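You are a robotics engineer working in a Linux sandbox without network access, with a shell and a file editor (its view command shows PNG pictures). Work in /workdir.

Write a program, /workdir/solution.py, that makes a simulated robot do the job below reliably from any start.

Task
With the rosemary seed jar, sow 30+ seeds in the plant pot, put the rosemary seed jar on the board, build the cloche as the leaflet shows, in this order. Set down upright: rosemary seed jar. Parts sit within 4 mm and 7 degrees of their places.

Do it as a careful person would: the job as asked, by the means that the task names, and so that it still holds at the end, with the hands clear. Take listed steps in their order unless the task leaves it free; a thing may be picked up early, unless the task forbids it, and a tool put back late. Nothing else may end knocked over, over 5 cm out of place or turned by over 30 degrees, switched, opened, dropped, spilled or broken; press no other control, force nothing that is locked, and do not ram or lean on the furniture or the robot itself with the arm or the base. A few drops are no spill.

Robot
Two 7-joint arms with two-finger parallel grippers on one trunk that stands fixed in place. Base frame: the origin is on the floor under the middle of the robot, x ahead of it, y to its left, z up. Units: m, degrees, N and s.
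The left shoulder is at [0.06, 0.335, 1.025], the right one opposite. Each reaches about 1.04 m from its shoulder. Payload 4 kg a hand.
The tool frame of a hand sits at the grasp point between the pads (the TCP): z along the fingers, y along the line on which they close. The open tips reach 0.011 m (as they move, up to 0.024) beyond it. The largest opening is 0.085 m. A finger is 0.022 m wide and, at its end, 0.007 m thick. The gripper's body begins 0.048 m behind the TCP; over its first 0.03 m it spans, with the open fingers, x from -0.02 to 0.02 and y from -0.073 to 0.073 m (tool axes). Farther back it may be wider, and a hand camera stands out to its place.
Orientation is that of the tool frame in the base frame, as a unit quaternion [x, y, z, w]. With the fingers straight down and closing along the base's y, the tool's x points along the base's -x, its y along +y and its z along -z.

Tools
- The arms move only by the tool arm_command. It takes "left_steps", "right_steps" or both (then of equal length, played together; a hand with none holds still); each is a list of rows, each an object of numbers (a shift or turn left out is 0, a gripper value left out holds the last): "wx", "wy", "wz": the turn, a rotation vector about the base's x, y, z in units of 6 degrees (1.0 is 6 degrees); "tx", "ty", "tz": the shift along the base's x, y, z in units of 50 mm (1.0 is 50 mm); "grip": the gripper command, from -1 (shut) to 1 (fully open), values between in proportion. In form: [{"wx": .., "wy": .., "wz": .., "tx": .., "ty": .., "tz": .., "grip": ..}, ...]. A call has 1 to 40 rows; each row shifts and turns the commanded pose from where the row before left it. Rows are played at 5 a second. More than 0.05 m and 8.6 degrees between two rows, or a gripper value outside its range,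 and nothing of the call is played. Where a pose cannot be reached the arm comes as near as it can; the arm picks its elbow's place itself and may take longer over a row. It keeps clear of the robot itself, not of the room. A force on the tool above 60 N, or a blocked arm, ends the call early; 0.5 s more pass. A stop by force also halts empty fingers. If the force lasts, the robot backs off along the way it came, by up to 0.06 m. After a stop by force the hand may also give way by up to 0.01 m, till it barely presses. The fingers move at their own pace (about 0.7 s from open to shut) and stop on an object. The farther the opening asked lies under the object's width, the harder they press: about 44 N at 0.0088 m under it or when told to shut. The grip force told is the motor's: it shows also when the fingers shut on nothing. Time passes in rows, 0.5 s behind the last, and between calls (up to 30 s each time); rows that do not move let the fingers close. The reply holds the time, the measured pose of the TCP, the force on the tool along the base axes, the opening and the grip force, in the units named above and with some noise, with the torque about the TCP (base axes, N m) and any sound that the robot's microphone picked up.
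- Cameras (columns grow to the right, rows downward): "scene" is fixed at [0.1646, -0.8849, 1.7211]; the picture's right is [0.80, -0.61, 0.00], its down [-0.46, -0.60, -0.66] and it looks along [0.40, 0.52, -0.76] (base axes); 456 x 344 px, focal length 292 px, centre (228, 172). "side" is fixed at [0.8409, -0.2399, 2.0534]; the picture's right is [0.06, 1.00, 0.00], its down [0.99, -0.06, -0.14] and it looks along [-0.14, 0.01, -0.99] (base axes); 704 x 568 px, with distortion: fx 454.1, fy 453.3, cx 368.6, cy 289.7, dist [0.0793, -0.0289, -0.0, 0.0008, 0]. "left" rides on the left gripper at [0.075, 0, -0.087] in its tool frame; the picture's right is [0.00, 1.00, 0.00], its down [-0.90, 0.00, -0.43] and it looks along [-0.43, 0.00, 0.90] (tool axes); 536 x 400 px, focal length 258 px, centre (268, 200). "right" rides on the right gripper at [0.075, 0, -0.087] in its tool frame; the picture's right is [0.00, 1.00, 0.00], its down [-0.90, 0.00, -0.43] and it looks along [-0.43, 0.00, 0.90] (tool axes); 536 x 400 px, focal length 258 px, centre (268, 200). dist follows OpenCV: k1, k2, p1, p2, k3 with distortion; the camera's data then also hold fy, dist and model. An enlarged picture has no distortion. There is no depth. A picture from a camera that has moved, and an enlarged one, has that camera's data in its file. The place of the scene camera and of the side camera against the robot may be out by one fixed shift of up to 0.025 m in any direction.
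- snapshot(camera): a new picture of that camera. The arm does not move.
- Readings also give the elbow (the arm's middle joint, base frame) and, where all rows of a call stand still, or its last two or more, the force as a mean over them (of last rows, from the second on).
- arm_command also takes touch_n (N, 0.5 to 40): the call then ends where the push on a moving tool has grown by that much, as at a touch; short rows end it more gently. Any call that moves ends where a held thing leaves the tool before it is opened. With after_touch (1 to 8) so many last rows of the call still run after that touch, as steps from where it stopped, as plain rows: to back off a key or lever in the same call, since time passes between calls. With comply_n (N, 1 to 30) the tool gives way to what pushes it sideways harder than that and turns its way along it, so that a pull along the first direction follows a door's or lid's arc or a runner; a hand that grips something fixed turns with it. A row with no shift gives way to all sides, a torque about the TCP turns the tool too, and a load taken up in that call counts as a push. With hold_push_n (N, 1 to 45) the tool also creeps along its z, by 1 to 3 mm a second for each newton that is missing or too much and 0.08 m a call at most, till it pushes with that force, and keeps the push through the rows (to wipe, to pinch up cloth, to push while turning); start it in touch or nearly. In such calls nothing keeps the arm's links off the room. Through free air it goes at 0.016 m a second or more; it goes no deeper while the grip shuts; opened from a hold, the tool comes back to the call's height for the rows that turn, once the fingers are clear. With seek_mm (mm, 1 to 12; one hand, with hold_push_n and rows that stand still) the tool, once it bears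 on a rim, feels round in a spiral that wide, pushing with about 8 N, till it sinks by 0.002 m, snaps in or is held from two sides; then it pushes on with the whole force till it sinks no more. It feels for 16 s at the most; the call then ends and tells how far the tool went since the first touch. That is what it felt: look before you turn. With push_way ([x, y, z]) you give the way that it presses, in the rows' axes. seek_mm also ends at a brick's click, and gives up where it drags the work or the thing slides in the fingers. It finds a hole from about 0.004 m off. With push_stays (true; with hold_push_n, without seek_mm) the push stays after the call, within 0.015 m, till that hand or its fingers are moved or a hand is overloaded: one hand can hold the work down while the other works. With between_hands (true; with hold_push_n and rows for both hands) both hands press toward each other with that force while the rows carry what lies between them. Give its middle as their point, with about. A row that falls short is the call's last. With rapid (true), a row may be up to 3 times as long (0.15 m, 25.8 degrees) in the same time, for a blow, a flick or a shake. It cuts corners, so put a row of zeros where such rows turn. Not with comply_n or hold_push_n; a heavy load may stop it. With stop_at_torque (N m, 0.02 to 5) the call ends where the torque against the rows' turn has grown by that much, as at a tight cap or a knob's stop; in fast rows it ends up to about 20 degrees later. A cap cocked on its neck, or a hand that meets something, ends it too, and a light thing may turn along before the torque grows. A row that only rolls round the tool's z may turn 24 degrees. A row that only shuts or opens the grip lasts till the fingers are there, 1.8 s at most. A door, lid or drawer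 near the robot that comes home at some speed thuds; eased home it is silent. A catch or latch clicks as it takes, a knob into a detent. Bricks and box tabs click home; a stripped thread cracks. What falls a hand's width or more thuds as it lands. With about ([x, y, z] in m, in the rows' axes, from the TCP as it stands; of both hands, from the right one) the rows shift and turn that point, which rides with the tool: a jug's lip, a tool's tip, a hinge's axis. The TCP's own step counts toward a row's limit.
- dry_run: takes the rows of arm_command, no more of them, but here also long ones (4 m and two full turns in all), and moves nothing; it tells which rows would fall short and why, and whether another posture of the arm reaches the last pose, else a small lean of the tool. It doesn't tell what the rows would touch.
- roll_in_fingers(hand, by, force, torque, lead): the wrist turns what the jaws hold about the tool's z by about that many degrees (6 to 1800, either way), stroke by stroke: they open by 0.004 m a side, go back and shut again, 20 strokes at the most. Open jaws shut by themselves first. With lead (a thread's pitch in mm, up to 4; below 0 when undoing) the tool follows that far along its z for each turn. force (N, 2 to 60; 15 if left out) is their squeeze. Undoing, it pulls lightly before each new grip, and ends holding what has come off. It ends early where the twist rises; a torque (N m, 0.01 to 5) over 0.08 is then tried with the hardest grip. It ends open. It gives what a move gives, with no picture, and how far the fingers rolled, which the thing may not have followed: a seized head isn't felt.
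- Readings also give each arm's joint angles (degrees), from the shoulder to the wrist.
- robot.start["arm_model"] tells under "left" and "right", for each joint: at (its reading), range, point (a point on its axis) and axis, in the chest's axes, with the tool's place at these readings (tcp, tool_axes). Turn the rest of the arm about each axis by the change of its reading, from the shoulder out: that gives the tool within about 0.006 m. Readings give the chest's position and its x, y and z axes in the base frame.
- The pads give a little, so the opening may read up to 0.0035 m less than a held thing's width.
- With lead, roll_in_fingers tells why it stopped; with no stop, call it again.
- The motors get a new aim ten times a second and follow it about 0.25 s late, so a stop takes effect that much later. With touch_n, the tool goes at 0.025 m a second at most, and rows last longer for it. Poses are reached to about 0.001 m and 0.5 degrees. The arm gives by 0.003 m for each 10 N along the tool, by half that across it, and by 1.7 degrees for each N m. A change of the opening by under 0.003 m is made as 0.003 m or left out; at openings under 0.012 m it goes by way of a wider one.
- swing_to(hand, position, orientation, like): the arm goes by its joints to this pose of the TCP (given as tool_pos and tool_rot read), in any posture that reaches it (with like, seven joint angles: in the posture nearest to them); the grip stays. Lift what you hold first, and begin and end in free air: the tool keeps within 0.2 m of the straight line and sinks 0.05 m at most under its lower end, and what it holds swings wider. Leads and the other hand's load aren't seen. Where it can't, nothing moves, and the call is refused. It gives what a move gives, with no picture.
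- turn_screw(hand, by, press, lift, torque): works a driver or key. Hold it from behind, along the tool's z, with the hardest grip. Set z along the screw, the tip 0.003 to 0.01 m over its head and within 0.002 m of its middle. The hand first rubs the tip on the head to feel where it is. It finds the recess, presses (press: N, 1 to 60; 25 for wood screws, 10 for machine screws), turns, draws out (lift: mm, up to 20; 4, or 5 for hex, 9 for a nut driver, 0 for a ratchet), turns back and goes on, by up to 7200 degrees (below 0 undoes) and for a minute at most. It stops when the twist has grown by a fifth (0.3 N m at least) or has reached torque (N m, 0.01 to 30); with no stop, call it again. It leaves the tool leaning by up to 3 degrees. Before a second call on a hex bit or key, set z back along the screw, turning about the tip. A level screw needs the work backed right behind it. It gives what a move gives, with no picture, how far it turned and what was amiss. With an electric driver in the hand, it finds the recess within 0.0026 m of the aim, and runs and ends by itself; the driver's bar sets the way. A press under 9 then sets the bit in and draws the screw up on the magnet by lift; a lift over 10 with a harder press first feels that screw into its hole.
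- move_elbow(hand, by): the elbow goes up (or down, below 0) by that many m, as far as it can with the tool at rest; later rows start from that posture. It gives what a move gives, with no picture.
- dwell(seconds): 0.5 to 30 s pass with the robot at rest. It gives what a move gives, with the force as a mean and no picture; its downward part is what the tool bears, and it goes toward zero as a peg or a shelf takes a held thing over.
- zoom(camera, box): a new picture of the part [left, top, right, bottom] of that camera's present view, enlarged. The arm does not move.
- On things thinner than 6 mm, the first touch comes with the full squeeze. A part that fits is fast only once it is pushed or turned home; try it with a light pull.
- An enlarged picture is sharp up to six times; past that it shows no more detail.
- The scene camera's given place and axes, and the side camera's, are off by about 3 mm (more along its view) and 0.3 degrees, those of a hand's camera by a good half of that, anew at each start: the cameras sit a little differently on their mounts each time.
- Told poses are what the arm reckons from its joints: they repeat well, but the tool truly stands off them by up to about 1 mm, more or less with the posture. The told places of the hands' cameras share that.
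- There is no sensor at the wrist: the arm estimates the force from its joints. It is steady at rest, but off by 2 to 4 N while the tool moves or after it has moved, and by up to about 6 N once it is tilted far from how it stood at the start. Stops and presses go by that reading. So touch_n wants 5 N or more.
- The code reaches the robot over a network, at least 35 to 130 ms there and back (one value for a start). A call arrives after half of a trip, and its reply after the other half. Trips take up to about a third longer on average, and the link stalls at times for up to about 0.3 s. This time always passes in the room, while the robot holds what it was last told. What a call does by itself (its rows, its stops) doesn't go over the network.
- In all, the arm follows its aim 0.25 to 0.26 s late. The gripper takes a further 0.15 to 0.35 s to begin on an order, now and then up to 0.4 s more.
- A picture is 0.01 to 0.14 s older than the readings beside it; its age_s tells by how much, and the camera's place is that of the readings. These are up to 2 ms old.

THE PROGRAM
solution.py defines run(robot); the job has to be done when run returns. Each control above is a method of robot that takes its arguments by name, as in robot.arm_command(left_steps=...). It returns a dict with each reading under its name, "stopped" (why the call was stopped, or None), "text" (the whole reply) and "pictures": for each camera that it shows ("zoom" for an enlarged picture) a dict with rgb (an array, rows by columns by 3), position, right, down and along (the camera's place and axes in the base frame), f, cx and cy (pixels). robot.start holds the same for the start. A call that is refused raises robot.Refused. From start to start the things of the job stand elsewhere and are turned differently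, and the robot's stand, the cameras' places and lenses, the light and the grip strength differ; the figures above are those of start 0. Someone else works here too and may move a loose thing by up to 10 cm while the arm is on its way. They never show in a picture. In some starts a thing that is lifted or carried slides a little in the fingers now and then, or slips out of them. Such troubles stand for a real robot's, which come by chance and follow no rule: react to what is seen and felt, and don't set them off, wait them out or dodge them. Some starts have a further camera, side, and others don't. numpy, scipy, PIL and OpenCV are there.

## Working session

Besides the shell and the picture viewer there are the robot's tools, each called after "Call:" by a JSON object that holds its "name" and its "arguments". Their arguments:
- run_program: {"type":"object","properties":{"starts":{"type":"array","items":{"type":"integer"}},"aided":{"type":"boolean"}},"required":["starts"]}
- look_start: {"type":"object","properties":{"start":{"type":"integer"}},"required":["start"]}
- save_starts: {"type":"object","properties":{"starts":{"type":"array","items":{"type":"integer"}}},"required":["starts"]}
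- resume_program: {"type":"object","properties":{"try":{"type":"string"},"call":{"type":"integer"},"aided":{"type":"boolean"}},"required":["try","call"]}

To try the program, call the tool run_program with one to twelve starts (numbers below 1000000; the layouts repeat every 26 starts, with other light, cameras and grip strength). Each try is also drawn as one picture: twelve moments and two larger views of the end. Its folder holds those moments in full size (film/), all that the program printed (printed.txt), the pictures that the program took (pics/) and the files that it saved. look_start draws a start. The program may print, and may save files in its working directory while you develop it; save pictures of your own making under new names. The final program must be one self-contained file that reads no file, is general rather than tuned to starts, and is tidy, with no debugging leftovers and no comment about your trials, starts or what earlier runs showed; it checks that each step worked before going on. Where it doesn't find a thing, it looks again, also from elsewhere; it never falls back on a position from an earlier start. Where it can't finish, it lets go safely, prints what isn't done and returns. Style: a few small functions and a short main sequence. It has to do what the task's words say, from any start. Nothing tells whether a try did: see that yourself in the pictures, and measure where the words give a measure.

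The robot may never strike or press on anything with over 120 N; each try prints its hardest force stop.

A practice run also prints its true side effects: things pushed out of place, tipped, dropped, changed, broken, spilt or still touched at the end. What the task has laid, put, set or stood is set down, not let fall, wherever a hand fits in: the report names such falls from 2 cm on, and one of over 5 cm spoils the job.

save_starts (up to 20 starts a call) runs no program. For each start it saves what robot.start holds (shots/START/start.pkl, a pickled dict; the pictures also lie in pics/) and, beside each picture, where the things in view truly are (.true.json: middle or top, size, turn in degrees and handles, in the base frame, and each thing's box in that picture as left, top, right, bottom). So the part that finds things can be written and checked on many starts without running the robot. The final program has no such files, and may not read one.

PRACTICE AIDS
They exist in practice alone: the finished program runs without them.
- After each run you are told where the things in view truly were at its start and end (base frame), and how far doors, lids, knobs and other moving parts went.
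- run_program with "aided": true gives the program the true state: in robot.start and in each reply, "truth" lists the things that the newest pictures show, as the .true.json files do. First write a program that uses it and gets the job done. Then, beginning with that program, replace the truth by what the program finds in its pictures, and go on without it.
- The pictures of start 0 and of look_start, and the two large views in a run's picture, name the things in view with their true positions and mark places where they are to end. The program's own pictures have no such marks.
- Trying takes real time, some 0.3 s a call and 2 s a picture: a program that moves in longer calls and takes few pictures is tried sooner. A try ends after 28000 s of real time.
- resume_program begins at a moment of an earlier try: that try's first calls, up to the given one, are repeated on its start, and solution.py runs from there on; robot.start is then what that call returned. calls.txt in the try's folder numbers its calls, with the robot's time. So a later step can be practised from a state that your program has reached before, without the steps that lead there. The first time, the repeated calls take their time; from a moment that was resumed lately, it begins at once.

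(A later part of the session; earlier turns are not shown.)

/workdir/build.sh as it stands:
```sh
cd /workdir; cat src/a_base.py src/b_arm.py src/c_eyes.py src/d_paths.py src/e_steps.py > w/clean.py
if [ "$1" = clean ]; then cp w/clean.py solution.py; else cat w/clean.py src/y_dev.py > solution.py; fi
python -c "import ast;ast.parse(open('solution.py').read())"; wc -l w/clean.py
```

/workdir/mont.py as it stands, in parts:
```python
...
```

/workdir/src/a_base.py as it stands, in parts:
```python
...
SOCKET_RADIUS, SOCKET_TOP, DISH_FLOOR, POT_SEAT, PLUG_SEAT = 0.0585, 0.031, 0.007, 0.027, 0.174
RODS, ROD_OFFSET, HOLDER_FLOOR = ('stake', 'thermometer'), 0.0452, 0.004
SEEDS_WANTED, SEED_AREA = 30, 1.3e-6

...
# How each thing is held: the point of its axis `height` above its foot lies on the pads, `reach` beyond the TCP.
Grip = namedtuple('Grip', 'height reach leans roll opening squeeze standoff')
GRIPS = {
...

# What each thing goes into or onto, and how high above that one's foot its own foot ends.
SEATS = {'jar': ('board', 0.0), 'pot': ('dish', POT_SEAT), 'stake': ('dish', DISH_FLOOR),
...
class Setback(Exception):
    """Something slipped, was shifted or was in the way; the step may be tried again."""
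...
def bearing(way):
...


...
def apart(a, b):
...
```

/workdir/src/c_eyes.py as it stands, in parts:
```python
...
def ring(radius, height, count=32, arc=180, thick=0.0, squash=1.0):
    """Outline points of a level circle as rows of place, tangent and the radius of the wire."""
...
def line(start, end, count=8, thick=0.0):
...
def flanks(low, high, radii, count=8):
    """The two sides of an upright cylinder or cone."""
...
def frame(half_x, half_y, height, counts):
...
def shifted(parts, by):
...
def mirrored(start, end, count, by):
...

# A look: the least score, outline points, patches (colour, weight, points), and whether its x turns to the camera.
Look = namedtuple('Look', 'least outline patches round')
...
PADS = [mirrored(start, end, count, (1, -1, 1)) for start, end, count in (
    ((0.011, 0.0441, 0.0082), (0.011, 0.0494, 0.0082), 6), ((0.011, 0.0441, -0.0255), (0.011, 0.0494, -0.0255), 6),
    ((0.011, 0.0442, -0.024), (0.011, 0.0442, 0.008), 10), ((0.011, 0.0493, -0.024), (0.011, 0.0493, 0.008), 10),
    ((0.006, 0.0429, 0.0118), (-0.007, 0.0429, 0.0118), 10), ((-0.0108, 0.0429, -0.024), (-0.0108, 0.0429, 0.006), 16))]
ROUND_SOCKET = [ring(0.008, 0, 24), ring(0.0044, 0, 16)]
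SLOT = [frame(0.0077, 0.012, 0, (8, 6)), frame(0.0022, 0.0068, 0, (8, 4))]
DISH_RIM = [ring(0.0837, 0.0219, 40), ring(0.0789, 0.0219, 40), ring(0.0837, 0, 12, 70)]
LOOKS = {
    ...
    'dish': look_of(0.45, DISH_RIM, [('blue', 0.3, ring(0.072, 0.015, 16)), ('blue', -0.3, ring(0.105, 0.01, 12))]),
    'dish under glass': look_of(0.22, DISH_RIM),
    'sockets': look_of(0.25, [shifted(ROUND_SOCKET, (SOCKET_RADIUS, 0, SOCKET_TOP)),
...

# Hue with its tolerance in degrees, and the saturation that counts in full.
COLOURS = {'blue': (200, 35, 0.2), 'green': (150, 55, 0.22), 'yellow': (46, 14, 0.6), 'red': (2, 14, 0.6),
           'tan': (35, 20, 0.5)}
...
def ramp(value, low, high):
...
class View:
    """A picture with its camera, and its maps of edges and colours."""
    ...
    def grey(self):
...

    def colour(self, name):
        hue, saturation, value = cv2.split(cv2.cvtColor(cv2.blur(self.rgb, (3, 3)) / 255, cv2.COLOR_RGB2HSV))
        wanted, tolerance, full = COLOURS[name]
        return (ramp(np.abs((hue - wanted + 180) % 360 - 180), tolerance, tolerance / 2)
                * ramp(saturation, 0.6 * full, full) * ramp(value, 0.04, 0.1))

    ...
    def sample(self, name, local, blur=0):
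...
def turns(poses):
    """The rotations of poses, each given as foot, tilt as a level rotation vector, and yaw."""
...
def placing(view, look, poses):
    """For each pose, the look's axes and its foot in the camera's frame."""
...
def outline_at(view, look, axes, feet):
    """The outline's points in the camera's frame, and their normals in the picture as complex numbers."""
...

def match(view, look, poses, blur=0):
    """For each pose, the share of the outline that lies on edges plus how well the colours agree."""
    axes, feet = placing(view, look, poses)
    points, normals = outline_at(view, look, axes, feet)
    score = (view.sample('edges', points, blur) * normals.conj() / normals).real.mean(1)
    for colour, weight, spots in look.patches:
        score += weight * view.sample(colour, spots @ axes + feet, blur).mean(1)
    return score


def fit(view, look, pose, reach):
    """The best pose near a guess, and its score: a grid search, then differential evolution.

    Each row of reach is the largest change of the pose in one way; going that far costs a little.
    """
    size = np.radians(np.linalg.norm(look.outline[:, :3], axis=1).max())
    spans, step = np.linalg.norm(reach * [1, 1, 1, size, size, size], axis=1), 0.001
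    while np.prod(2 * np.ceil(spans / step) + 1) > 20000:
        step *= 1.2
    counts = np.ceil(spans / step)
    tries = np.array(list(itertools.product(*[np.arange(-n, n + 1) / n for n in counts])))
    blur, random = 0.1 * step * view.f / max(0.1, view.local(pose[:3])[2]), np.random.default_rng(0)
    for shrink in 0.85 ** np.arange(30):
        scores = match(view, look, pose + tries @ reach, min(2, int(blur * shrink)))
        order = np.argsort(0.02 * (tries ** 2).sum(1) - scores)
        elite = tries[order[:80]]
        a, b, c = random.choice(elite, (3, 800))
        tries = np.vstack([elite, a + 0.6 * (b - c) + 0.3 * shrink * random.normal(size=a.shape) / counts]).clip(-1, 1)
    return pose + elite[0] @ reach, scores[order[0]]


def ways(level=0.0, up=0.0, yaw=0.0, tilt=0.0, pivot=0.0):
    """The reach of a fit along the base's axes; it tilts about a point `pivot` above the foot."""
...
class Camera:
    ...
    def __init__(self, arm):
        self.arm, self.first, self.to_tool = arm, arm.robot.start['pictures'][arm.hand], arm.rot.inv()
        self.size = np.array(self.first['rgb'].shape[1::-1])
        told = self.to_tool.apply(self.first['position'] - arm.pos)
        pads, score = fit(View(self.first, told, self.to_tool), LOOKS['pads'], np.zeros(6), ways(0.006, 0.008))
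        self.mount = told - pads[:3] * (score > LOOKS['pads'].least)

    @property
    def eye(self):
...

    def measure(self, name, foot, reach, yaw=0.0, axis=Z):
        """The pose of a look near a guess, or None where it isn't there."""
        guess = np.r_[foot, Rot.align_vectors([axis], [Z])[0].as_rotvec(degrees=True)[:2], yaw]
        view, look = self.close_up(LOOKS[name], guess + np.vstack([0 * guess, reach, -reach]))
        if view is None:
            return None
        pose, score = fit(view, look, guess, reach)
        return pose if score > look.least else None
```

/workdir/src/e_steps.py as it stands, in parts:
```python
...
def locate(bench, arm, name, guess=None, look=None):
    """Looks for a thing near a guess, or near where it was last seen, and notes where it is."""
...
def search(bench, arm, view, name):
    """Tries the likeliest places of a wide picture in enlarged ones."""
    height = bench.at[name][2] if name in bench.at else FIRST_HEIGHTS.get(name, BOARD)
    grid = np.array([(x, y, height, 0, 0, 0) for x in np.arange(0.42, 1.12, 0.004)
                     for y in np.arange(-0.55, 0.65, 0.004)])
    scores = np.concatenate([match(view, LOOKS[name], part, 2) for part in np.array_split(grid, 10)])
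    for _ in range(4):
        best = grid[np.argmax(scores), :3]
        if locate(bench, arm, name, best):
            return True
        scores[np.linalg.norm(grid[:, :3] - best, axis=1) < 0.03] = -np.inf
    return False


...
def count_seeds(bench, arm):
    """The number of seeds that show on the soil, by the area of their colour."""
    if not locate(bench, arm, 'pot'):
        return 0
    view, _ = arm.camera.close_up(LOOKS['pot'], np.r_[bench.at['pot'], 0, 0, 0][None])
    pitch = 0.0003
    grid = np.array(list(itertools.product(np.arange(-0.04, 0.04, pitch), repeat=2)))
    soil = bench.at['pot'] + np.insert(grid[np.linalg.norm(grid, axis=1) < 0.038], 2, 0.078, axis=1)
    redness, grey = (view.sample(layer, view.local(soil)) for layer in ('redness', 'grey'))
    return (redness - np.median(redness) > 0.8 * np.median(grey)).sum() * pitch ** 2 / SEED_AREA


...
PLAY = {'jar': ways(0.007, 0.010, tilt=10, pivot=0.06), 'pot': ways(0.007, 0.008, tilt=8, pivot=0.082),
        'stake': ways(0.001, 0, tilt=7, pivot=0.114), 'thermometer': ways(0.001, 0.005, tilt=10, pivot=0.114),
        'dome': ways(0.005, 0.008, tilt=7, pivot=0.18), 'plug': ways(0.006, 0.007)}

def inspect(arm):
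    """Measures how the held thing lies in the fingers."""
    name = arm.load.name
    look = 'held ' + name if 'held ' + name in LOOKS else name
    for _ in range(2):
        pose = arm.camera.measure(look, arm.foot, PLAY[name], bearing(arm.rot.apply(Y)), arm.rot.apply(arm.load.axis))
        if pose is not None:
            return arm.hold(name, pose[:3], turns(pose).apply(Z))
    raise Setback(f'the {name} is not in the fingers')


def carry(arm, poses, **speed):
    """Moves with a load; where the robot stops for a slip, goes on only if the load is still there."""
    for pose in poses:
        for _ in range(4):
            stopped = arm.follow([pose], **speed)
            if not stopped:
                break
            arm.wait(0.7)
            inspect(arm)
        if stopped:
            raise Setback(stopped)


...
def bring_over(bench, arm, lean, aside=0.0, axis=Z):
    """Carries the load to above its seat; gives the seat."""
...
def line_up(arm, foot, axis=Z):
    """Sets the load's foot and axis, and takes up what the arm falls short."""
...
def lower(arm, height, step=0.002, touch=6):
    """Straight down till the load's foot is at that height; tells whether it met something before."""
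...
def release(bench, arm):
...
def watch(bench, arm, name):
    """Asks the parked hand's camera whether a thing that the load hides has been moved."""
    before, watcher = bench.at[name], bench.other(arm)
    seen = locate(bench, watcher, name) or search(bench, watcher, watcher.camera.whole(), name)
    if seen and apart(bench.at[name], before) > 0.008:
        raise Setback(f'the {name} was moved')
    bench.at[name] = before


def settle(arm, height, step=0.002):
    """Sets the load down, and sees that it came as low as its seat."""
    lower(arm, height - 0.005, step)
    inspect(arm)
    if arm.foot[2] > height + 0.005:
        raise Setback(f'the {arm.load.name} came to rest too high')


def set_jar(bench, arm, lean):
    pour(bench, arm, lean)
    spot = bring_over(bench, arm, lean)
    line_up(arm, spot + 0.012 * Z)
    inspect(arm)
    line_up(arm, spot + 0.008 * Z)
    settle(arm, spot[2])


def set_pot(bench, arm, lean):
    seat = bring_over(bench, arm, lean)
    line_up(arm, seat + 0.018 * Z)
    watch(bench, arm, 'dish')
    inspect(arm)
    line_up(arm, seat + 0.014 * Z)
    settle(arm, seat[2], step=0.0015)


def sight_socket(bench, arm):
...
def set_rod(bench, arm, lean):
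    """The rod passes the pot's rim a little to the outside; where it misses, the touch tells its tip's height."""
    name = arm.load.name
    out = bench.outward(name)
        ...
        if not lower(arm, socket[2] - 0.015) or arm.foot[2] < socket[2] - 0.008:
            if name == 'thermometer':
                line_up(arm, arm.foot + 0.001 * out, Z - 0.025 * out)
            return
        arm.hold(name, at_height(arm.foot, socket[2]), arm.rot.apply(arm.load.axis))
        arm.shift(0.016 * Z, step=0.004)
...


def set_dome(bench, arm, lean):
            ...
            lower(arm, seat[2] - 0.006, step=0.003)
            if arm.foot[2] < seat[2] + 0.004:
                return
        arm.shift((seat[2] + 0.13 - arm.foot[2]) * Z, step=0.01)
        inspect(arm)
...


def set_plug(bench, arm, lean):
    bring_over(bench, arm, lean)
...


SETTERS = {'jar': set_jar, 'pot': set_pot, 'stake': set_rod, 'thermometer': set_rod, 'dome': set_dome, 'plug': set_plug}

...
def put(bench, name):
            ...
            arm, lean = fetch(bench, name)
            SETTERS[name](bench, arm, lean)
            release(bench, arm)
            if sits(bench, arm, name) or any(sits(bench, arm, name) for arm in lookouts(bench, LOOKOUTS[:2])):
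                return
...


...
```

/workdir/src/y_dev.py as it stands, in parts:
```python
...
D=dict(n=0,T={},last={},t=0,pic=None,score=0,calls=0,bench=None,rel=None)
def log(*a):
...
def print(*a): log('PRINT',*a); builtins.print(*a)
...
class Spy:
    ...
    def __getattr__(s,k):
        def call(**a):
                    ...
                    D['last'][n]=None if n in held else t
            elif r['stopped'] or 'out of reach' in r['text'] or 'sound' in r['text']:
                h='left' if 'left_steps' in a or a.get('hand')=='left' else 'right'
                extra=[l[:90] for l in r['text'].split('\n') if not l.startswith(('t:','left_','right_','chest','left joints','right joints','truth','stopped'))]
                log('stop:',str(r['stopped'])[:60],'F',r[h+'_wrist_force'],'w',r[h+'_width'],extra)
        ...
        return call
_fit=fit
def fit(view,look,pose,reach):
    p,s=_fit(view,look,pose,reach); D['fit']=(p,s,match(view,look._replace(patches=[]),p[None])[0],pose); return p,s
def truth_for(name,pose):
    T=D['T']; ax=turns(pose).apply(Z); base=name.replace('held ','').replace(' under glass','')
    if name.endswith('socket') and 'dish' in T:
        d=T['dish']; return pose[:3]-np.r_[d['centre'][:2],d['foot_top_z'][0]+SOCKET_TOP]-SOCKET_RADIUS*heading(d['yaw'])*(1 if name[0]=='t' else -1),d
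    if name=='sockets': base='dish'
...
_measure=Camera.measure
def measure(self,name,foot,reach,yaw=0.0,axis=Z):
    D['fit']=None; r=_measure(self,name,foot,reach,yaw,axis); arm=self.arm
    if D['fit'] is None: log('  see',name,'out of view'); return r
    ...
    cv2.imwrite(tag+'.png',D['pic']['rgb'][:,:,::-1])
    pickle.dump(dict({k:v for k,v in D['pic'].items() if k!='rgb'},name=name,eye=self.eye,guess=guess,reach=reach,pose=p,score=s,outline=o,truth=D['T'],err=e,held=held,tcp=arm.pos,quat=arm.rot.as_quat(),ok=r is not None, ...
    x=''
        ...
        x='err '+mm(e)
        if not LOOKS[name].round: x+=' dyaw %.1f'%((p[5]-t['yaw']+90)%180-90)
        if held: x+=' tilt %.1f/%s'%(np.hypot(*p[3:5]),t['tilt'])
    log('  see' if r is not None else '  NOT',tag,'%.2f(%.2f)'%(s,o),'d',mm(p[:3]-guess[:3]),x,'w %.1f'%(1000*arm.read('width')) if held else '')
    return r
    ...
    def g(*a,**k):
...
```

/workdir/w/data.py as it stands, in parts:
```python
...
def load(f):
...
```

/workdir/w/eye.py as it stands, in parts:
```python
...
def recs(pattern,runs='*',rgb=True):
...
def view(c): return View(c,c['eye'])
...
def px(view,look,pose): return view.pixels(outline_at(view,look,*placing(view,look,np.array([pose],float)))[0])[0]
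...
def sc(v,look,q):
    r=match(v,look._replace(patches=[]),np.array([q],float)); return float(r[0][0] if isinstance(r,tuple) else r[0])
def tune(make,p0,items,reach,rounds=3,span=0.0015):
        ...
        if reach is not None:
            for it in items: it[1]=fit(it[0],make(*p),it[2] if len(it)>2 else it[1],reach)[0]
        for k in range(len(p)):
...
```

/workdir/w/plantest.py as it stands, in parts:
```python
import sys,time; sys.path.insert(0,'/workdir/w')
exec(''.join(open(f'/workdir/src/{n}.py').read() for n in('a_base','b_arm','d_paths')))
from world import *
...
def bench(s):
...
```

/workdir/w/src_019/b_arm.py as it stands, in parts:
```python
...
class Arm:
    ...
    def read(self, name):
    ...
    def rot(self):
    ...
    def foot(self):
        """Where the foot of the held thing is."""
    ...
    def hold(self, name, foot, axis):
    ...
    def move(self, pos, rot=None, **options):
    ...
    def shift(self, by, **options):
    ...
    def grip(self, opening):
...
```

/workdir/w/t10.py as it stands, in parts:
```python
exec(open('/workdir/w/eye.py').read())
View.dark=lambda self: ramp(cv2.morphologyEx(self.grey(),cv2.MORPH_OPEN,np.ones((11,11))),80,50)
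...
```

View /workdir/w/o.png

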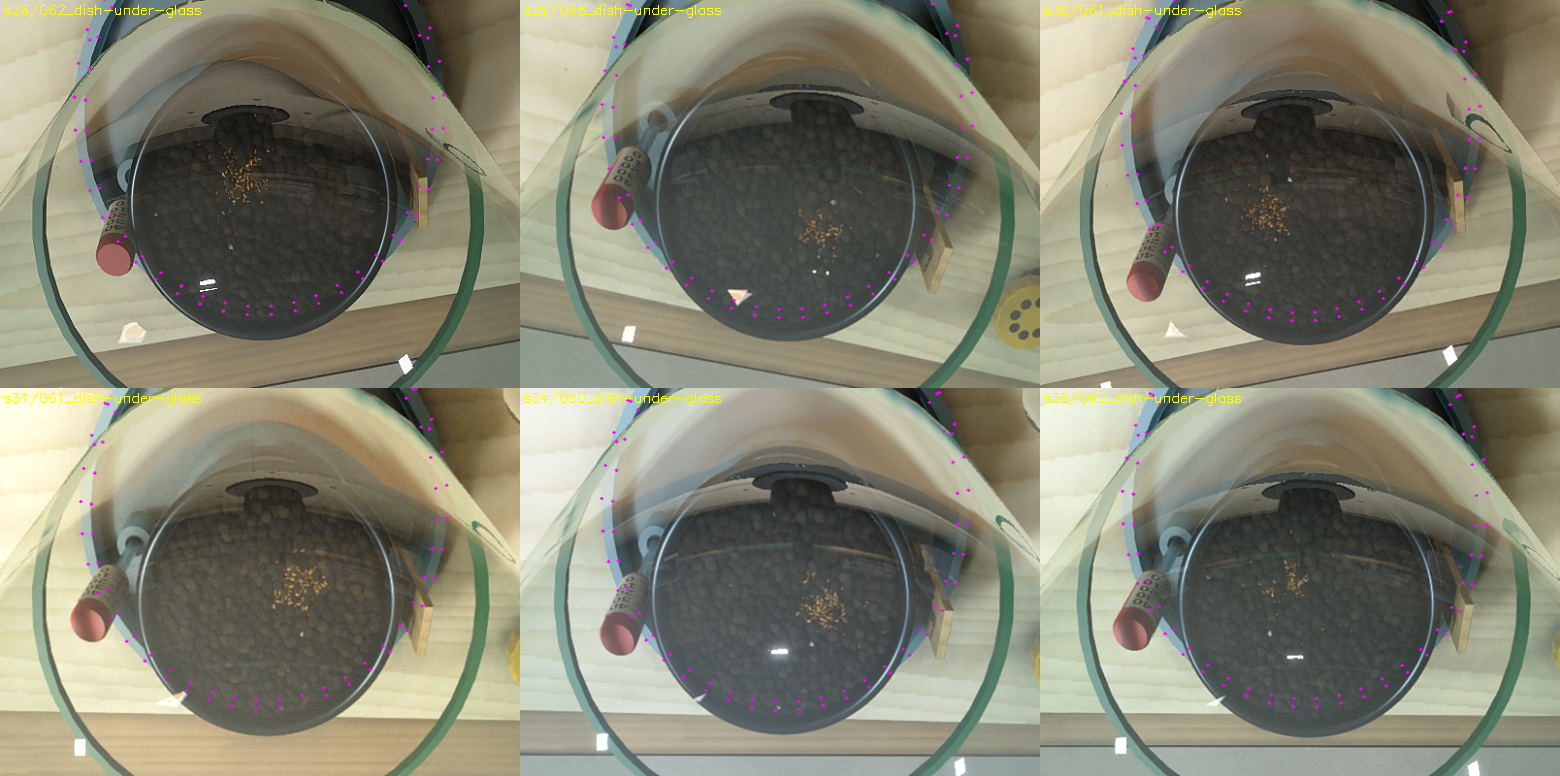

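```bash
cd /workdir; cat > w/ed.py <<'E'
def sub(f,a,b,n=1):
    s=open(f).read(); assert s.count(a)>=1,(f,a); open(f,'w').write(s.replace(a,b) if n==0 else s.replace(a,b,n))
def between(f,a,b,new):
    s=open(f).read(); i=s.index(a); j=s.index(b,i) if b else len(s); open(f,'w').write(s[:i]+new+s[j:])
A,B,C,Dd,E,Yd=['/workdir/src/'+x for x in 'a_base.py b_arm.py c_eyes.py d_paths.py e_steps.py y_dev.py'.split()]
E
python - <<'E'
exec(open('/workdir/w/ed.py').read())
sub(A,"30, 1.3e-6","30, 0.8e-6")
between(A,"Grip = namedtuple","# What each thing goes","""# The fingers come at `opening`, are told to go to `squeeze` and have lost the thing under `empty`.
Grip = namedtuple('Grip', 'height reach leans roll opening squeeze empty standoff')
GRIPS = {
    'jar': Grip(0.048, 0.0, (70,), 180, 0.085, 0.034, 0.036, 0.09),
    'pot': Grip(0.0366, 0.004, (70,), 180, 0.085, 0.0765, 0.07, 0.11),
    'stake': Grip(0.114, 0.0115, (20, 35, 50), 0, 0.035, 0.0, 0.0015, 0.07),
    'thermometer': Grip(0.114, 0.0115, (20, 35, 50), 0, 0.035, 0.0, 0.008, 0.07),
    'dome': Grip(0.176, 0.011, (20, 32, 45), 0, 0.070, 0.028, 0.033, 0.07),
    'plug': Grip(0.023, 0.015, (15, 28, 40), 0, 0.055, 0.028, 0.033, 0.08),
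}
FINGERTIP = (0.007, 0, 0.023)

""")
between(C,"# A look:","PADS = ",'''# Outline points, patches (colour and points), the weight of each, the least that the first ones have to show,
# and whether the look's x turns to the camera.
Look = namedtuple('Look', 'outline patches weights least round')


def look_of(least, outline, patches=(), is_round=True):
    return Look(np.vstack(outline), [(colour, points[:, :3]) for colour, _, points in patches],
                np.array([1] + [weight for _, weight, _ in patches]), np.atleast_1d(least), is_round)


def tinted(colour, weight, inside, outside):
    return [(colour, weight, inside), (colour, -weight, outside)]


def pot_rim(squash):
    """The outline and the patches of the pot's dark rim."""
    return ([ring(0.0476, 0.0819, 64, thick=0.002, squash=squash)],
            tinted('dark', 0.7, ring(0.0476, 0.082, squash=squash), ring(0.0508, 0.083, squash=squash)))


''')
between(C,"DISH_RIM = ","# Hue with","""DISH_RIM = np.vstack([ring(0.0837, 0.0219, 48), ring(0.0789, 0.0219, 48)])
LOOKS = {
    'pads': look_of(0.3, PADS, is_round=False),
    'board': look_of(0.3, [frame(0.28, 0.1, 0, (20, 48))], is_round=False),
    'dish': look_of((0.25, 0.2), [DISH_RIM, ring(0.0837, 0, 12, 70)],
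                    tinted('blue', 0.3, ring(0.072, 0.015, 16), ring(0.105, 0.01, 12))),
    'dish under glass': look_of(0.3, [DISH_RIM[np.abs(DISH_RIM[:, 0]) < 0.045]]),
    'sockets': look_of(0.3, [shifted(ROUND_SOCKET, (SOCKET_RADIUS, 0, SOCKET_TOP)),
                             shifted(SLOT, (-SOCKET_RADIUS, 0, SOCKET_TOP))], is_round=False),
    'stake socket': look_of(0.3, SLOT, is_round=False),
    'thermometer socket': look_of(0.3, ROUND_SOCKET + [flanks(-0.02, 0, (0.008, 0.008), 4)]),
    'pot': look_of((0.45, 0.6), pot_rim(1)[0],
                   [('soil', 0.5, np.vstack([ring(0.012, 0.075, 8), ring(0.025, 0.075, 16)]))] + pot_rim(1)[1]),
    'jar': look_of((0.4, 0.5), [ring(0.0152, 0.070, 40, thick=0.0017), ring(0.0152, 0.070, 24, thick=-0.0017),
                                flanks(0.004, 0.056, (0.0201, 0.0201))],
                   tinted('green', 0.3, ring(0.0152, 0.071, 16), ring(0.024, 0.071, 8))),
    'dome': look_of((0.35, 0.4), [ring(0.0189, 0.186), ring(0.0132, 0.186, 24), flanks(0.16, 0.184, (0.0188, 0.0188), 6),
                                  ring(0.0733, 0.0027, 24, thick=0.0017), ring(0.0733, 0.0027, 24, thick=-0.0017)],
                    tinted('green', 0.3, ring(0.016, 0.186, 12), ring(0.035, 0.18, 12))),
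    'plug': look_of((0.33, 0.4), [ring(0.0177, 0.025), flanks(0.014, 0.024, (0.0188, 0.0188), 4), ring(0.0188, 0.0128, 12, 60)],
                    tinted('yellow', 0.3, ring(0.015, 0.025, 12), ring(0.034, 0.02, 12))),
    'holder': look_of(0.35, [frame(0.0198, 0.07, 0.029, (24, 12)), shifted([ring(0.0034, 0.029, 10)], ROD_OFFSET * Y),
                             shifted([frame(0.0028, 0.0067, 0.029, (4, 2))], -ROD_OFFSET * Y)], is_round=False),
    'stake': look_of(0.38, [frame(0.0015, 0.009, 0.115, (8, 4))] + [
        mirrored((0.0015, y, 0.085), (0.0015, y, 0.113), 4, (-1, 1, 1)) for y in (0.009, -0.009)], is_round=False),
    'thermometer': look_of((0.3, 0.6), [ring(0.0058, 0.115, 20), flanks(0.105, 0.114, (0.0068, 0.0068), 4)],
                           tinted('red', 0.5, ring(0.004, 0.115, 8), ring(0.011, 0.115, 12))),
    'held pot': look_of(0.5, *pot_rim(0.94), is_round=False),
    'held stake': look_of(0.45, [mirrored((0.0015, 0.006, 0.0005), (0.0015, 0.006, 0.025), 10, (-1, 1, 1)),
                                 line((-0.0012, 0.006, 0), (0.0012, 0.006, 0), 10)],
                          tinted('tan', 0.3, line((0, 0.006, 0.0004), (0, 0.006, 0.004)),
                                 line((0, 0.006, -0.0004), (0, 0.006, -0.004))), is_round=False),
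    'held thermometer': look_of(0.3, [mirrored((0, 0.0007, 0.0002), (0, 0.0024, 0.004), 10, (1, -1, 1)),
                                      flanks(0.005, 0.064, (0.0025, 0.0025), 12), ring(0.0006, 0.0003, 4, 60),
                                      ring(0.0069, 0.0719, 12, 60), flanks(0.074, 0.09, (0.0069, 0.0069), 4)]),
}
LOOKS.update({'held ' + name: LOOKS[name]._replace(least=np.array([0.28])) for name in ('jar', 'dome', 'plug')})

""")
sub(C,"'red': (2, 14, 0.6)","'red': (2, 14, 0.45)")
sub(C,"""    def colour(self, name):""",'''    def dark(self):
        """Where the picture is dark but for thin glints."""
        return ramp(cv2.morphologyEx(self.grey(), cv2.MORPH_OPEN, np.ones((11, 11))), 80, 50)

    def colour(self, name):''')
between(C,"def match(","def fit(",'''def match(view, look, poses, blur=0):
    """For each pose, the share of the outline that lies on edges and of each patch that has its colour."""
    axes, feet = placing(view, look, poses)
    points, normals = outline_at(view, look, axes, feet)
    shares = [(view.sample('edges', points, blur) * normals.conj() / normals).real]
    shares += [view.sample(colour, spots @ axes + feet, blur) for colour, spots in look.patches]
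    return np.column_stack([share.mean(1) for share in shares])


''')
sub(C,'''def fit(view, look, pose, reach):
    """The best pose near a guess, and its score: a grid search, then differential evolution.

    Each row of reach is the largest change of the pose in one way; going that far costs a little.
''','''def fit(view, look, pose, reach, gain=0.0):
    """The best pose near a guess, or None where the look isn't there: a grid search, then differential evolution.

    Each row of reach is the largest change of the pose in one way. The guess stays unless it is beaten by `gain`.
''')
sub(C,"min(2, int(blur * shrink)))\n","min(2, int(blur * shrink))) @ look.weights\n")
sub(C,"    return pose + elite[0] @ reach, scores[order[0]]\n","""    poses = np.array([pose, pose + elite[0] @ reach])
    shares = match(view, look, poses)
    best = np.argmax(shares @ look.weights + (gain, 0))
    return poses[best] if (shares[best, :len(look.least)] > look.least).all() else None
""")
sub(C,"""        pads, score = fit(View(self.first, told, self.to_tool), LOOKS['pads'], np.zeros(6), ways(0.006, 0.008))
        self.mount = told - pads[:3] * (score > LOOKS['pads'].least)
""","""        pads = fit(View(self.first, told, self.to_tool), LOOKS['pads'], np.zeros(6), ways(0.006, 0.008))
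        self.mount = told if pads is None else told - pads[:3]
""")
sub(C,"yaw=0.0, axis=Z):","yaw=0.0, axis=Z, gain=0.0):")
sub(C,"""        if view is None:
            return None
        pose, score = fit(view, look, guess, reach)
        return pose if score > look.least else None
""","""        return view and fit(view, look, guess, reach, gain)
""")
sub(E,"match(view, LOOKS[name], part, 2) for part in np.array_split(grid, 10)])","match(view, LOOKS[name], part, 2) for part in np.array_split(grid, 10)]) @ LOOKS[name].weights")
sub(E,"(redness - np.median(redness) > 0.8 * np.median(grey))","(redness - np.median(redness) > 10 + 0.3 * np.median(grey))")
between(E,"def inspect(arm)","def carry(",'''def inspect(arm):
    """Measures how the held thing lies in the fingers."""
    name = arm.load.name
    for _ in range(2 * (arm.read('width') > GRIPS[name].empty)):
        pose = arm.camera.measure('held ' + name, arm.foot, PLAY[name], bearing(arm.rot.apply(Y)),
                                  arm.rot.apply(arm.load.axis), gain=0.15 * (name in RODS))
        if pose is not None:
            return arm.hold(name, pose[:3], turns(pose).apply(Z))
    raise Setback(f'the {name} is not in the fingers')


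''')
sub(E,"""            if name == 'thermometer':
                line_up(arm, arm.foot + 0.001 * out, Z - 0.025 * out)
            return
""","""            return release(bench, arm)
""")
sub(E,"    settle(arm, spot[2])\n","    settle(arm, spot[2])\n    release(bench, arm)\n")
sub(E,"    settle(arm, seat[2], step=0.0015)\n","    settle(arm, seat[2], step=0.0015)\n    release(bench, arm)\n")
sub(E,"""            if arm.foot[2] < seat[2] + 0.004:
                return
""","""            if arm.foot[2] < seat[2] + 0.004:
                return release(bench, arm)
""")
between(E,"def set_plug","SETTERS =",'''def press(arm, top):
    """Pushes down on a place with the shut fingertips."""
    arm.grip(0)
    arm.move(top + 0.014 * Z - arm.aim[1].apply(FINGERTIP), step=0.012)
    arm.shift(-0.034 * Z, step=0.002, touch_n=38)
    arm.shift(0.06 * Z, step=0.012)
    arm.grip(0.085)


def set_plug(bench, arm, lean):
    """The plug is started in its hole from the grip, and then pushed home."""
    bring_over(bench, arm, lean)
    for _ in range(3):
        if not locate(bench, arm, 'dome', look='held dome'):
            raise Setback('the dome is not where it was')
        seat = bench.seat('plug')
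        line_up(arm, seat + 0.016 * Z)
        lower(arm, seat[2] - 0.006, touch=14)
        inspect(arm)
        if arm.foot[2] < seat[2] + 0.009:
            release(bench, arm)
            return press(arm, seat + 0.025 * Z)
        arm.shift(0.025 * Z, step=0.004)
        inspect(arm)
    raise Setback('the plug does not go in')


''')
sub(E,"""            SETTERS[name](bench, arm, lean)
            release(bench, arm)
""","""            SETTERS[name](bench, arm, lean)
""")
# hooks
between(Yd,"_fit=fit","def truth_for",'''_fit=fit
def fit(view,look,pose,reach,gain=0.0):
    p=_fit(view,look._replace(least=np.array([-9.0])),pose,reach,gain); s=match(view,look,p[None])[0]
    D['fit']=(p,s@look.weights,s,pose); return p if (s[:len(look.least)]>look.least).all() else None
''')
sub(Yd,"def measure(self,name,foot,reach,yaw=0.0,axis=Z):\n    D['fit']=None; r=_measure(self,name,foot,reach,yaw,axis)","def measure(self,name,foot,reach,yaw=0.0,axis=Z,gain=0.0):\n    D['fit']=None; r=_measure(self,name,foot,reach,yaw,axis,gain)")
sub(Yd,"outline=o,","outline=o[0],shares=o,")
sub(Yd,"'%.2f(%.2f)'%(s,o)","' '.join('%.2f'%x for x in o[:2])")
sub(Yd,"or 'sound' in r['text']:","or any(w in r['text'] for w in ('sound','heard','thud','click')):")
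sub(Yd,"if not l.startswith(('t:',","if not l.startswith(('head pan','t:',")
sub(Yd,"        if not LOOKS[name].round: x+=","        if not LOOKS[name].round and 'pot' not in name: x+=")
sub('/workdir/w/eye.py',"""    r=match(v,look._replace(patches=[]),np.array([q],float)); return float(r[0][0] if isinstance(r,tuple) else r[0])""","""    return float(match(v,look,np.array([q],float))[0,0])
def bfit(v,look,g,reach,gain=0.0): return fit(v,look._replace(least=np.array([-9.0])),g,reach,gain)""")
sub('/workdir/w/eye.py',"it[1]=fit(it[0],make(*p),it[2] if len(it)>2 else it[1],reach)[0]","it[1]=bfit(it[0],make(*p),it[2] if len(it)>2 else it[1],reach)")
E
sh build.sh; cat > w/t9.py <<'E'
# replay with the present looks: stats per look and context
exec(open('/workdir/w/eye.py').read())
G={}
for pat in sys.argv[2:]:
  for c in recs(pat,sys.argv[1]):
    if c['name']=='whole' or c['err'] is None: continue
    name=c['name']; base=name.replace('held ','').replace(' under glass','')
    if c['held'] or (name=='dome' and c['load']=='plug'): name='held '+base
    v=view(c); look=LOOKS[name]; g=c['guess'].copy()
    u=px(v,look,g); ins=((u>0)&(u<v.rgb.shape[1::-1])).all(1); look=look._replace(outline=look.outline[ins])
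    p=bfit(v,look,g,c['reach'],0.15*(c['held'] and base in RODS)); s=match(v,look,p[None])[0]
    t=c['truth'].get(base)
    if not t: continue
    h=(t['foot_top_z'][1]-t['foot_top_z'][0])/2; e=1000*np.r_[(p[:3]+h*turns(p).apply(Z)-t['centre'])[:2],p[2]-t['foot_top_z'][0]]
    good=np.hypot(*e[:2])<(9 if name in RODS else 7) and abs(e[2])<10; ok=(s[:len(look.least)]>look.least).all()
    G.setdefault((name,c['ctx']),[]).append((good,ok,s[0],s[1] if len(s)>1 else 0,*e))
    if good!=ok: print('  ',c['tag'],'good' if good else 'bad',s[:2],e)
for k,a in sorted(G.items(),key=str):
    a=np.array(a); g=a[a[:,0]>0]; b=a[a[:,0]==0]
    s='%-19s %-11s %s'%(*k,LOOKS[k[0]].least)
    if len(g): s+=' n%3d min %.2f %.2f med %.2f %.2f xy %.1f/%.1f z %.1f..%.1f'%(len(g),*g[:,2:4].min(0),*np.median(g[:,2:4],0),np.median(np.hypot(g[:,4],g[:,5])),np.hypot(g[:,4],g[:,5]).max(),g[:,6].min(),g[:,6].max())
    if len(b): s+='  BAD n%d max %.2f %.2f'%(len(b),*b[:,2:4].max(0))
    print(s)
E
(python w/t9.py '020*' thermometer held-thermometer 'dish*' plug > w/a.txt &  python w/t9.py '020*' pot dome > w/b.txt; wait); cat w/a.txt w/b.txt
```

```text
1085 w/clean.py
   020_s36/062_thermometer bad [0.35 0.94] [-87.34  65.89  16.9 ]
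   020_s36/072_thermometer bad [0.36 0.93] [-86.55  66.32  16.9 ]
   020_s36/077_thermometer bad [0.35 0.96] [-86.34  66.64  16.9 ]
   020_s28/036_dish bad [0.36 0.21] [429.12 585.23   0.  ]
   020_s29/034_dish bad [0.37 0.27] [476.93 530.37   0.  ]
   020_s36/035_dish bad [0.37 0.35] [1.81 6.81 0.  ]
   020_s31/071_plug good [0.55 0.  ] [0.23 0.59 0.53]
dish under glass    None        [0.3] n 10 min 0.34 0.00 med 0.41 0.00 xy 1.0/2.4 z -0.9..0.2
dish                search      [0.25 0.2 ] n 23 min 0.30 0.29 med 0.70 0.59 xy 1.7/4.6 z 0.0..3.8  BAD n8 max 0.37 0.35
dish                watch       [0.25 0.2 ] n 12 min 0.31 0.29 med 0.42 0.40 xy 3.3/7.0 z 0.0..0.0
held plug           inspect     [0.28] n 33 min 0.42 0.04 med 0.46 0.45 xy 0.5/1.3 z -1.6..0.3
held thermometer    inspect     [0.3] n 34 min 0.43 0.00 med 0.66 0.00 xy 2.4/4.2 z -2.3..6.2
plug                close_in    [0.33 0.4 ] n 48 min 0.44 0.48 med 0.53 0.94 xy 0.7/1.8 z -1.3..0.5
plug                search      [0.33 0.4 ] n 14 min 0.54 0.85 med 0.58 1.00 xy 1.4/3.2 z -1.0..0.0  BAD n20 max 0.50 1.00
plug                sits        [0.33 0.4 ] n 10 min 0.47 0.00 med 0.56 0.53 xy 0.6/1.6 z -0.9..1.0
thermometer         close_in    [0.3 0.6] n 48 min 0.42 1.00 med 0.56 1.00 xy 3.5/8.1 z 0.1..2.5  BAD n3 max 0.21 0.75
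thermometer         search      [0.3 0.6] n 19 min 0.58 1.00 med 0.66 1.00 xy 4.4/6.1 z -1.0..2.8  BAD n14 max 0.45 1.00
thermometer         sits        [0.3 0.6] n 10 min 0.59 0.88 med 0.68 1.00 xy 3.1/3.7 z -0.9..1.2  BAD n3 max 0.21 0.75
   020_s29/041_pot good [0.34 1.  ] [4.58 1.03 6.  ]
   020_s37/073_dome good [0.39 0.  ] [ 6.52 -0.62 -1.77]
   020_s37/082_dome good [0.38 0.  ] [-0.56 -2.63 -1.77]
   020_s37/100_dome good [0.32 0.  ] [ 2.58 -2.91 -1.77]
   020_s37/109_dome good [0.19 0.5 ] [-1.16 -5.04 -1.77]
dome                close_in    [0.35 0.4 ] n 40 min 0.64 0.85 med 0.69 1.00 xy 1.1/2.2 z -1.3..0.8
dome                search      [0.35 0.4 ] n 18 min 0.19 0.00 med 0.66 1.00 xy 1.4/6.5 z -1.8..0.0  BAD n16 max 0.37 0.99
dome                sits        [0.35 0.4 ] n 10 min 0.48 0.99 med 0.56 1.00 xy 0.7/1.5 z -1.8..0.8
held dome           inspect     [0.28] n 30 min 0.39 0.51 med 0.53 0.85 xy 1.1/1.9 z -2.2..1.2
held dome           None        [0.28] n  9 min 0.37 0.19 med 0.42 0.54 xy 0.4/1.1 z -1.2..0.1
pot                 close_in    [0.45 0.6 ] n 60 min 0.56 0.97 med 0.81 1.00 xy 0.7/2.2 z -0.7..2.4
pot                 count_seeds [0.45 0.6 ] n 12 min 0.73 0.99 med 0.84 1.00 xy 1.6/3.3 z -0.1..2.4
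pot                 search      [0.45 0.6 ] n 12 min 0.64 1.00 med 0.85 1.00 xy 1.7/3.6 z 0.0..0.0
pot                 sits        [0.45 0.6 ] n 12 min 0.34 1.00 med 0.83 1.00 xy 0.6/4.7 z 0.1..6.0  BAD n1 max 0.09 0.97
pot                 None        [0.45 0.6 ] n 12 min 0.79 0.67 med 0.86 0.75 xy 0.6/1.4 z -0.2..2.4
```

```bash
cd /workdir; cat > w/t8.py <<'E'
exec(open('/workdir/w/eye.py').read())
o=[]
for c in recs('plug','020*'):
    if c['err'] is None or np.abs(c['err']).max()>0.005: continue
    v=view(c); hsv=cv2.cvtColor(cv2.blur(v.rgb,(3,3))/255,cv2.COLOR_RGB2HSV); r=[]
    for pts in (ring(0.015,0.025,12),ring(0.03,0.02,12)):
        u=px(v,look_of(0,[pts]),c['pose']).astype(int).clip(0,[535,399]); r+=list(np.median(hsv[u[:,1],u[:,0]],0))
    o.append((c['tag'][4:11],c['ctx'],np.array(r)))
for ctx in ('search','close_in','sits'):
    a=np.array([r for t,c,r in o if c==ctx]); print(ctx,a.min(0),np.median(a,0),a.max(0))
print([(t,r) for t,c,r in o if c=='sits'][:6])
E
python w/t8.py
```

```text
search [45.23  0.56  0.69 40.84  0.15  0.61] [47.93  0.86  0.8  45.92  0.24  0.71] [50.94  0.88  0.97 55.27  0.3   0.89]
close_in [40.65  0.47  0.59 36.66  0.13  0.16] [46.22  0.6   0.81 42.37  0.26  0.63] [50.26  0.86  1.   56.29  0.49  0.89]
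sits [43.67  0.43  0.81 34.06  0.11  0.55] [49.94  0.49  0.92 50.09  0.16  0.62] [60.06  0.7   1.   75.71  0.29  0.91]
[('s26/072', array([49.8 ,  0.51,  0.92, 54.7 ,  0.14,  0.64], dtype=float32)), ('s27/071', array([46.27,  0.49,  0.89, 39.21,  0.11,  0.62], dtype=float32)), ('s29/078', array([50.49,  0.47,  0.81, 75.71,  0.14,  0.56], dtype=float32)), ('s30/071', array([43.67,  0.56,  0.88, 34.06,  0.19,  0.6 ], dtype=float32)), ('s31/071', array([60.06,  0.43,  1.  , 40.86,  0.24,  0.91], dtype=float32)), ('s31/072', array([50.12,  0.7 ,  0.97, 50.78,  0.29,  0.58], dtype=float32))]
```

```bash
cd /workdir; python - <<'E'
exec(open('/workdir/w/ed.py').read())
sub(C,"'yellow': (46, 14, 0.6)","'yellow': (51, 22, 0.5)")
sub(C,"'plug': look_of((0.33, 0.4)","'plug': look_of((0.35, 0.35)")
sub(C,"'dish': look_of((0.25, 0.2)","'dish': look_of((0.42, 0.4)")
sub(C,"'dish under glass': look_of(0.3,","'dish under glass': look_of(0.25,")
sub(E,"apart(bench.at[name], before) > 0.008","apart(bench.at[name], before) > 0.01")
sub(E,'''    """Sets the load down, and sees that it came as low as its seat."""''','''    """Sets the load down, and sees that it stands upright and as low as its seat."""''')
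sub(E,"""    if arm.foot[2] > height + 0.005:
        raise Setback(f'the {arm.load.name} came to rest too high')""","""    if arm.foot[2] > height + 0.005 or arm.rot.apply(arm.load.axis)[2] < np.cos(np.radians(5)):
        raise Setback(f'the {arm.load.name} caught on something')""")
E
sh build.sh; python w/t9.py '020*' plug; cat > w/sum.sh <<'E'
for d in /workdir/runs/$1_start*; do echo "== ${d##*_} seeds $(grep count_seeds $d/log.txt | awk '{print $4}' | tr '\n' ' ') $(grep END $d/log.txt | sed 's/.*END //; s/tilt /t/; s/thermometer/th/; s/z -\?0 //; s/\.0//g' | tr '\n' ';' | cut -c1-230)"; done
E
```

```text
1085 w/clean.py
held plug           inspect     [0.28] n 33 min 0.42 0.18 med 0.46 0.78 xy 0.5/1.3 z -1.6..0.3
plug                close_in    [0.35 0.35] n 48 min 0.44 0.78 med 0.53 1.00 xy 0.7/1.8 z -1.3..0.5
plug                search      [0.35 0.35] n 14 min 0.54 1.00 med 0.58 1.00 xy 1.4/3.2 z -1.0..0.0  BAD n20 max 0.50 1.00
plug                sits        [0.35 0.35] n 10 min 0.47 0.59 med 0.56 0.92 xy 0.6/1.6 z -0.9..0.9
```

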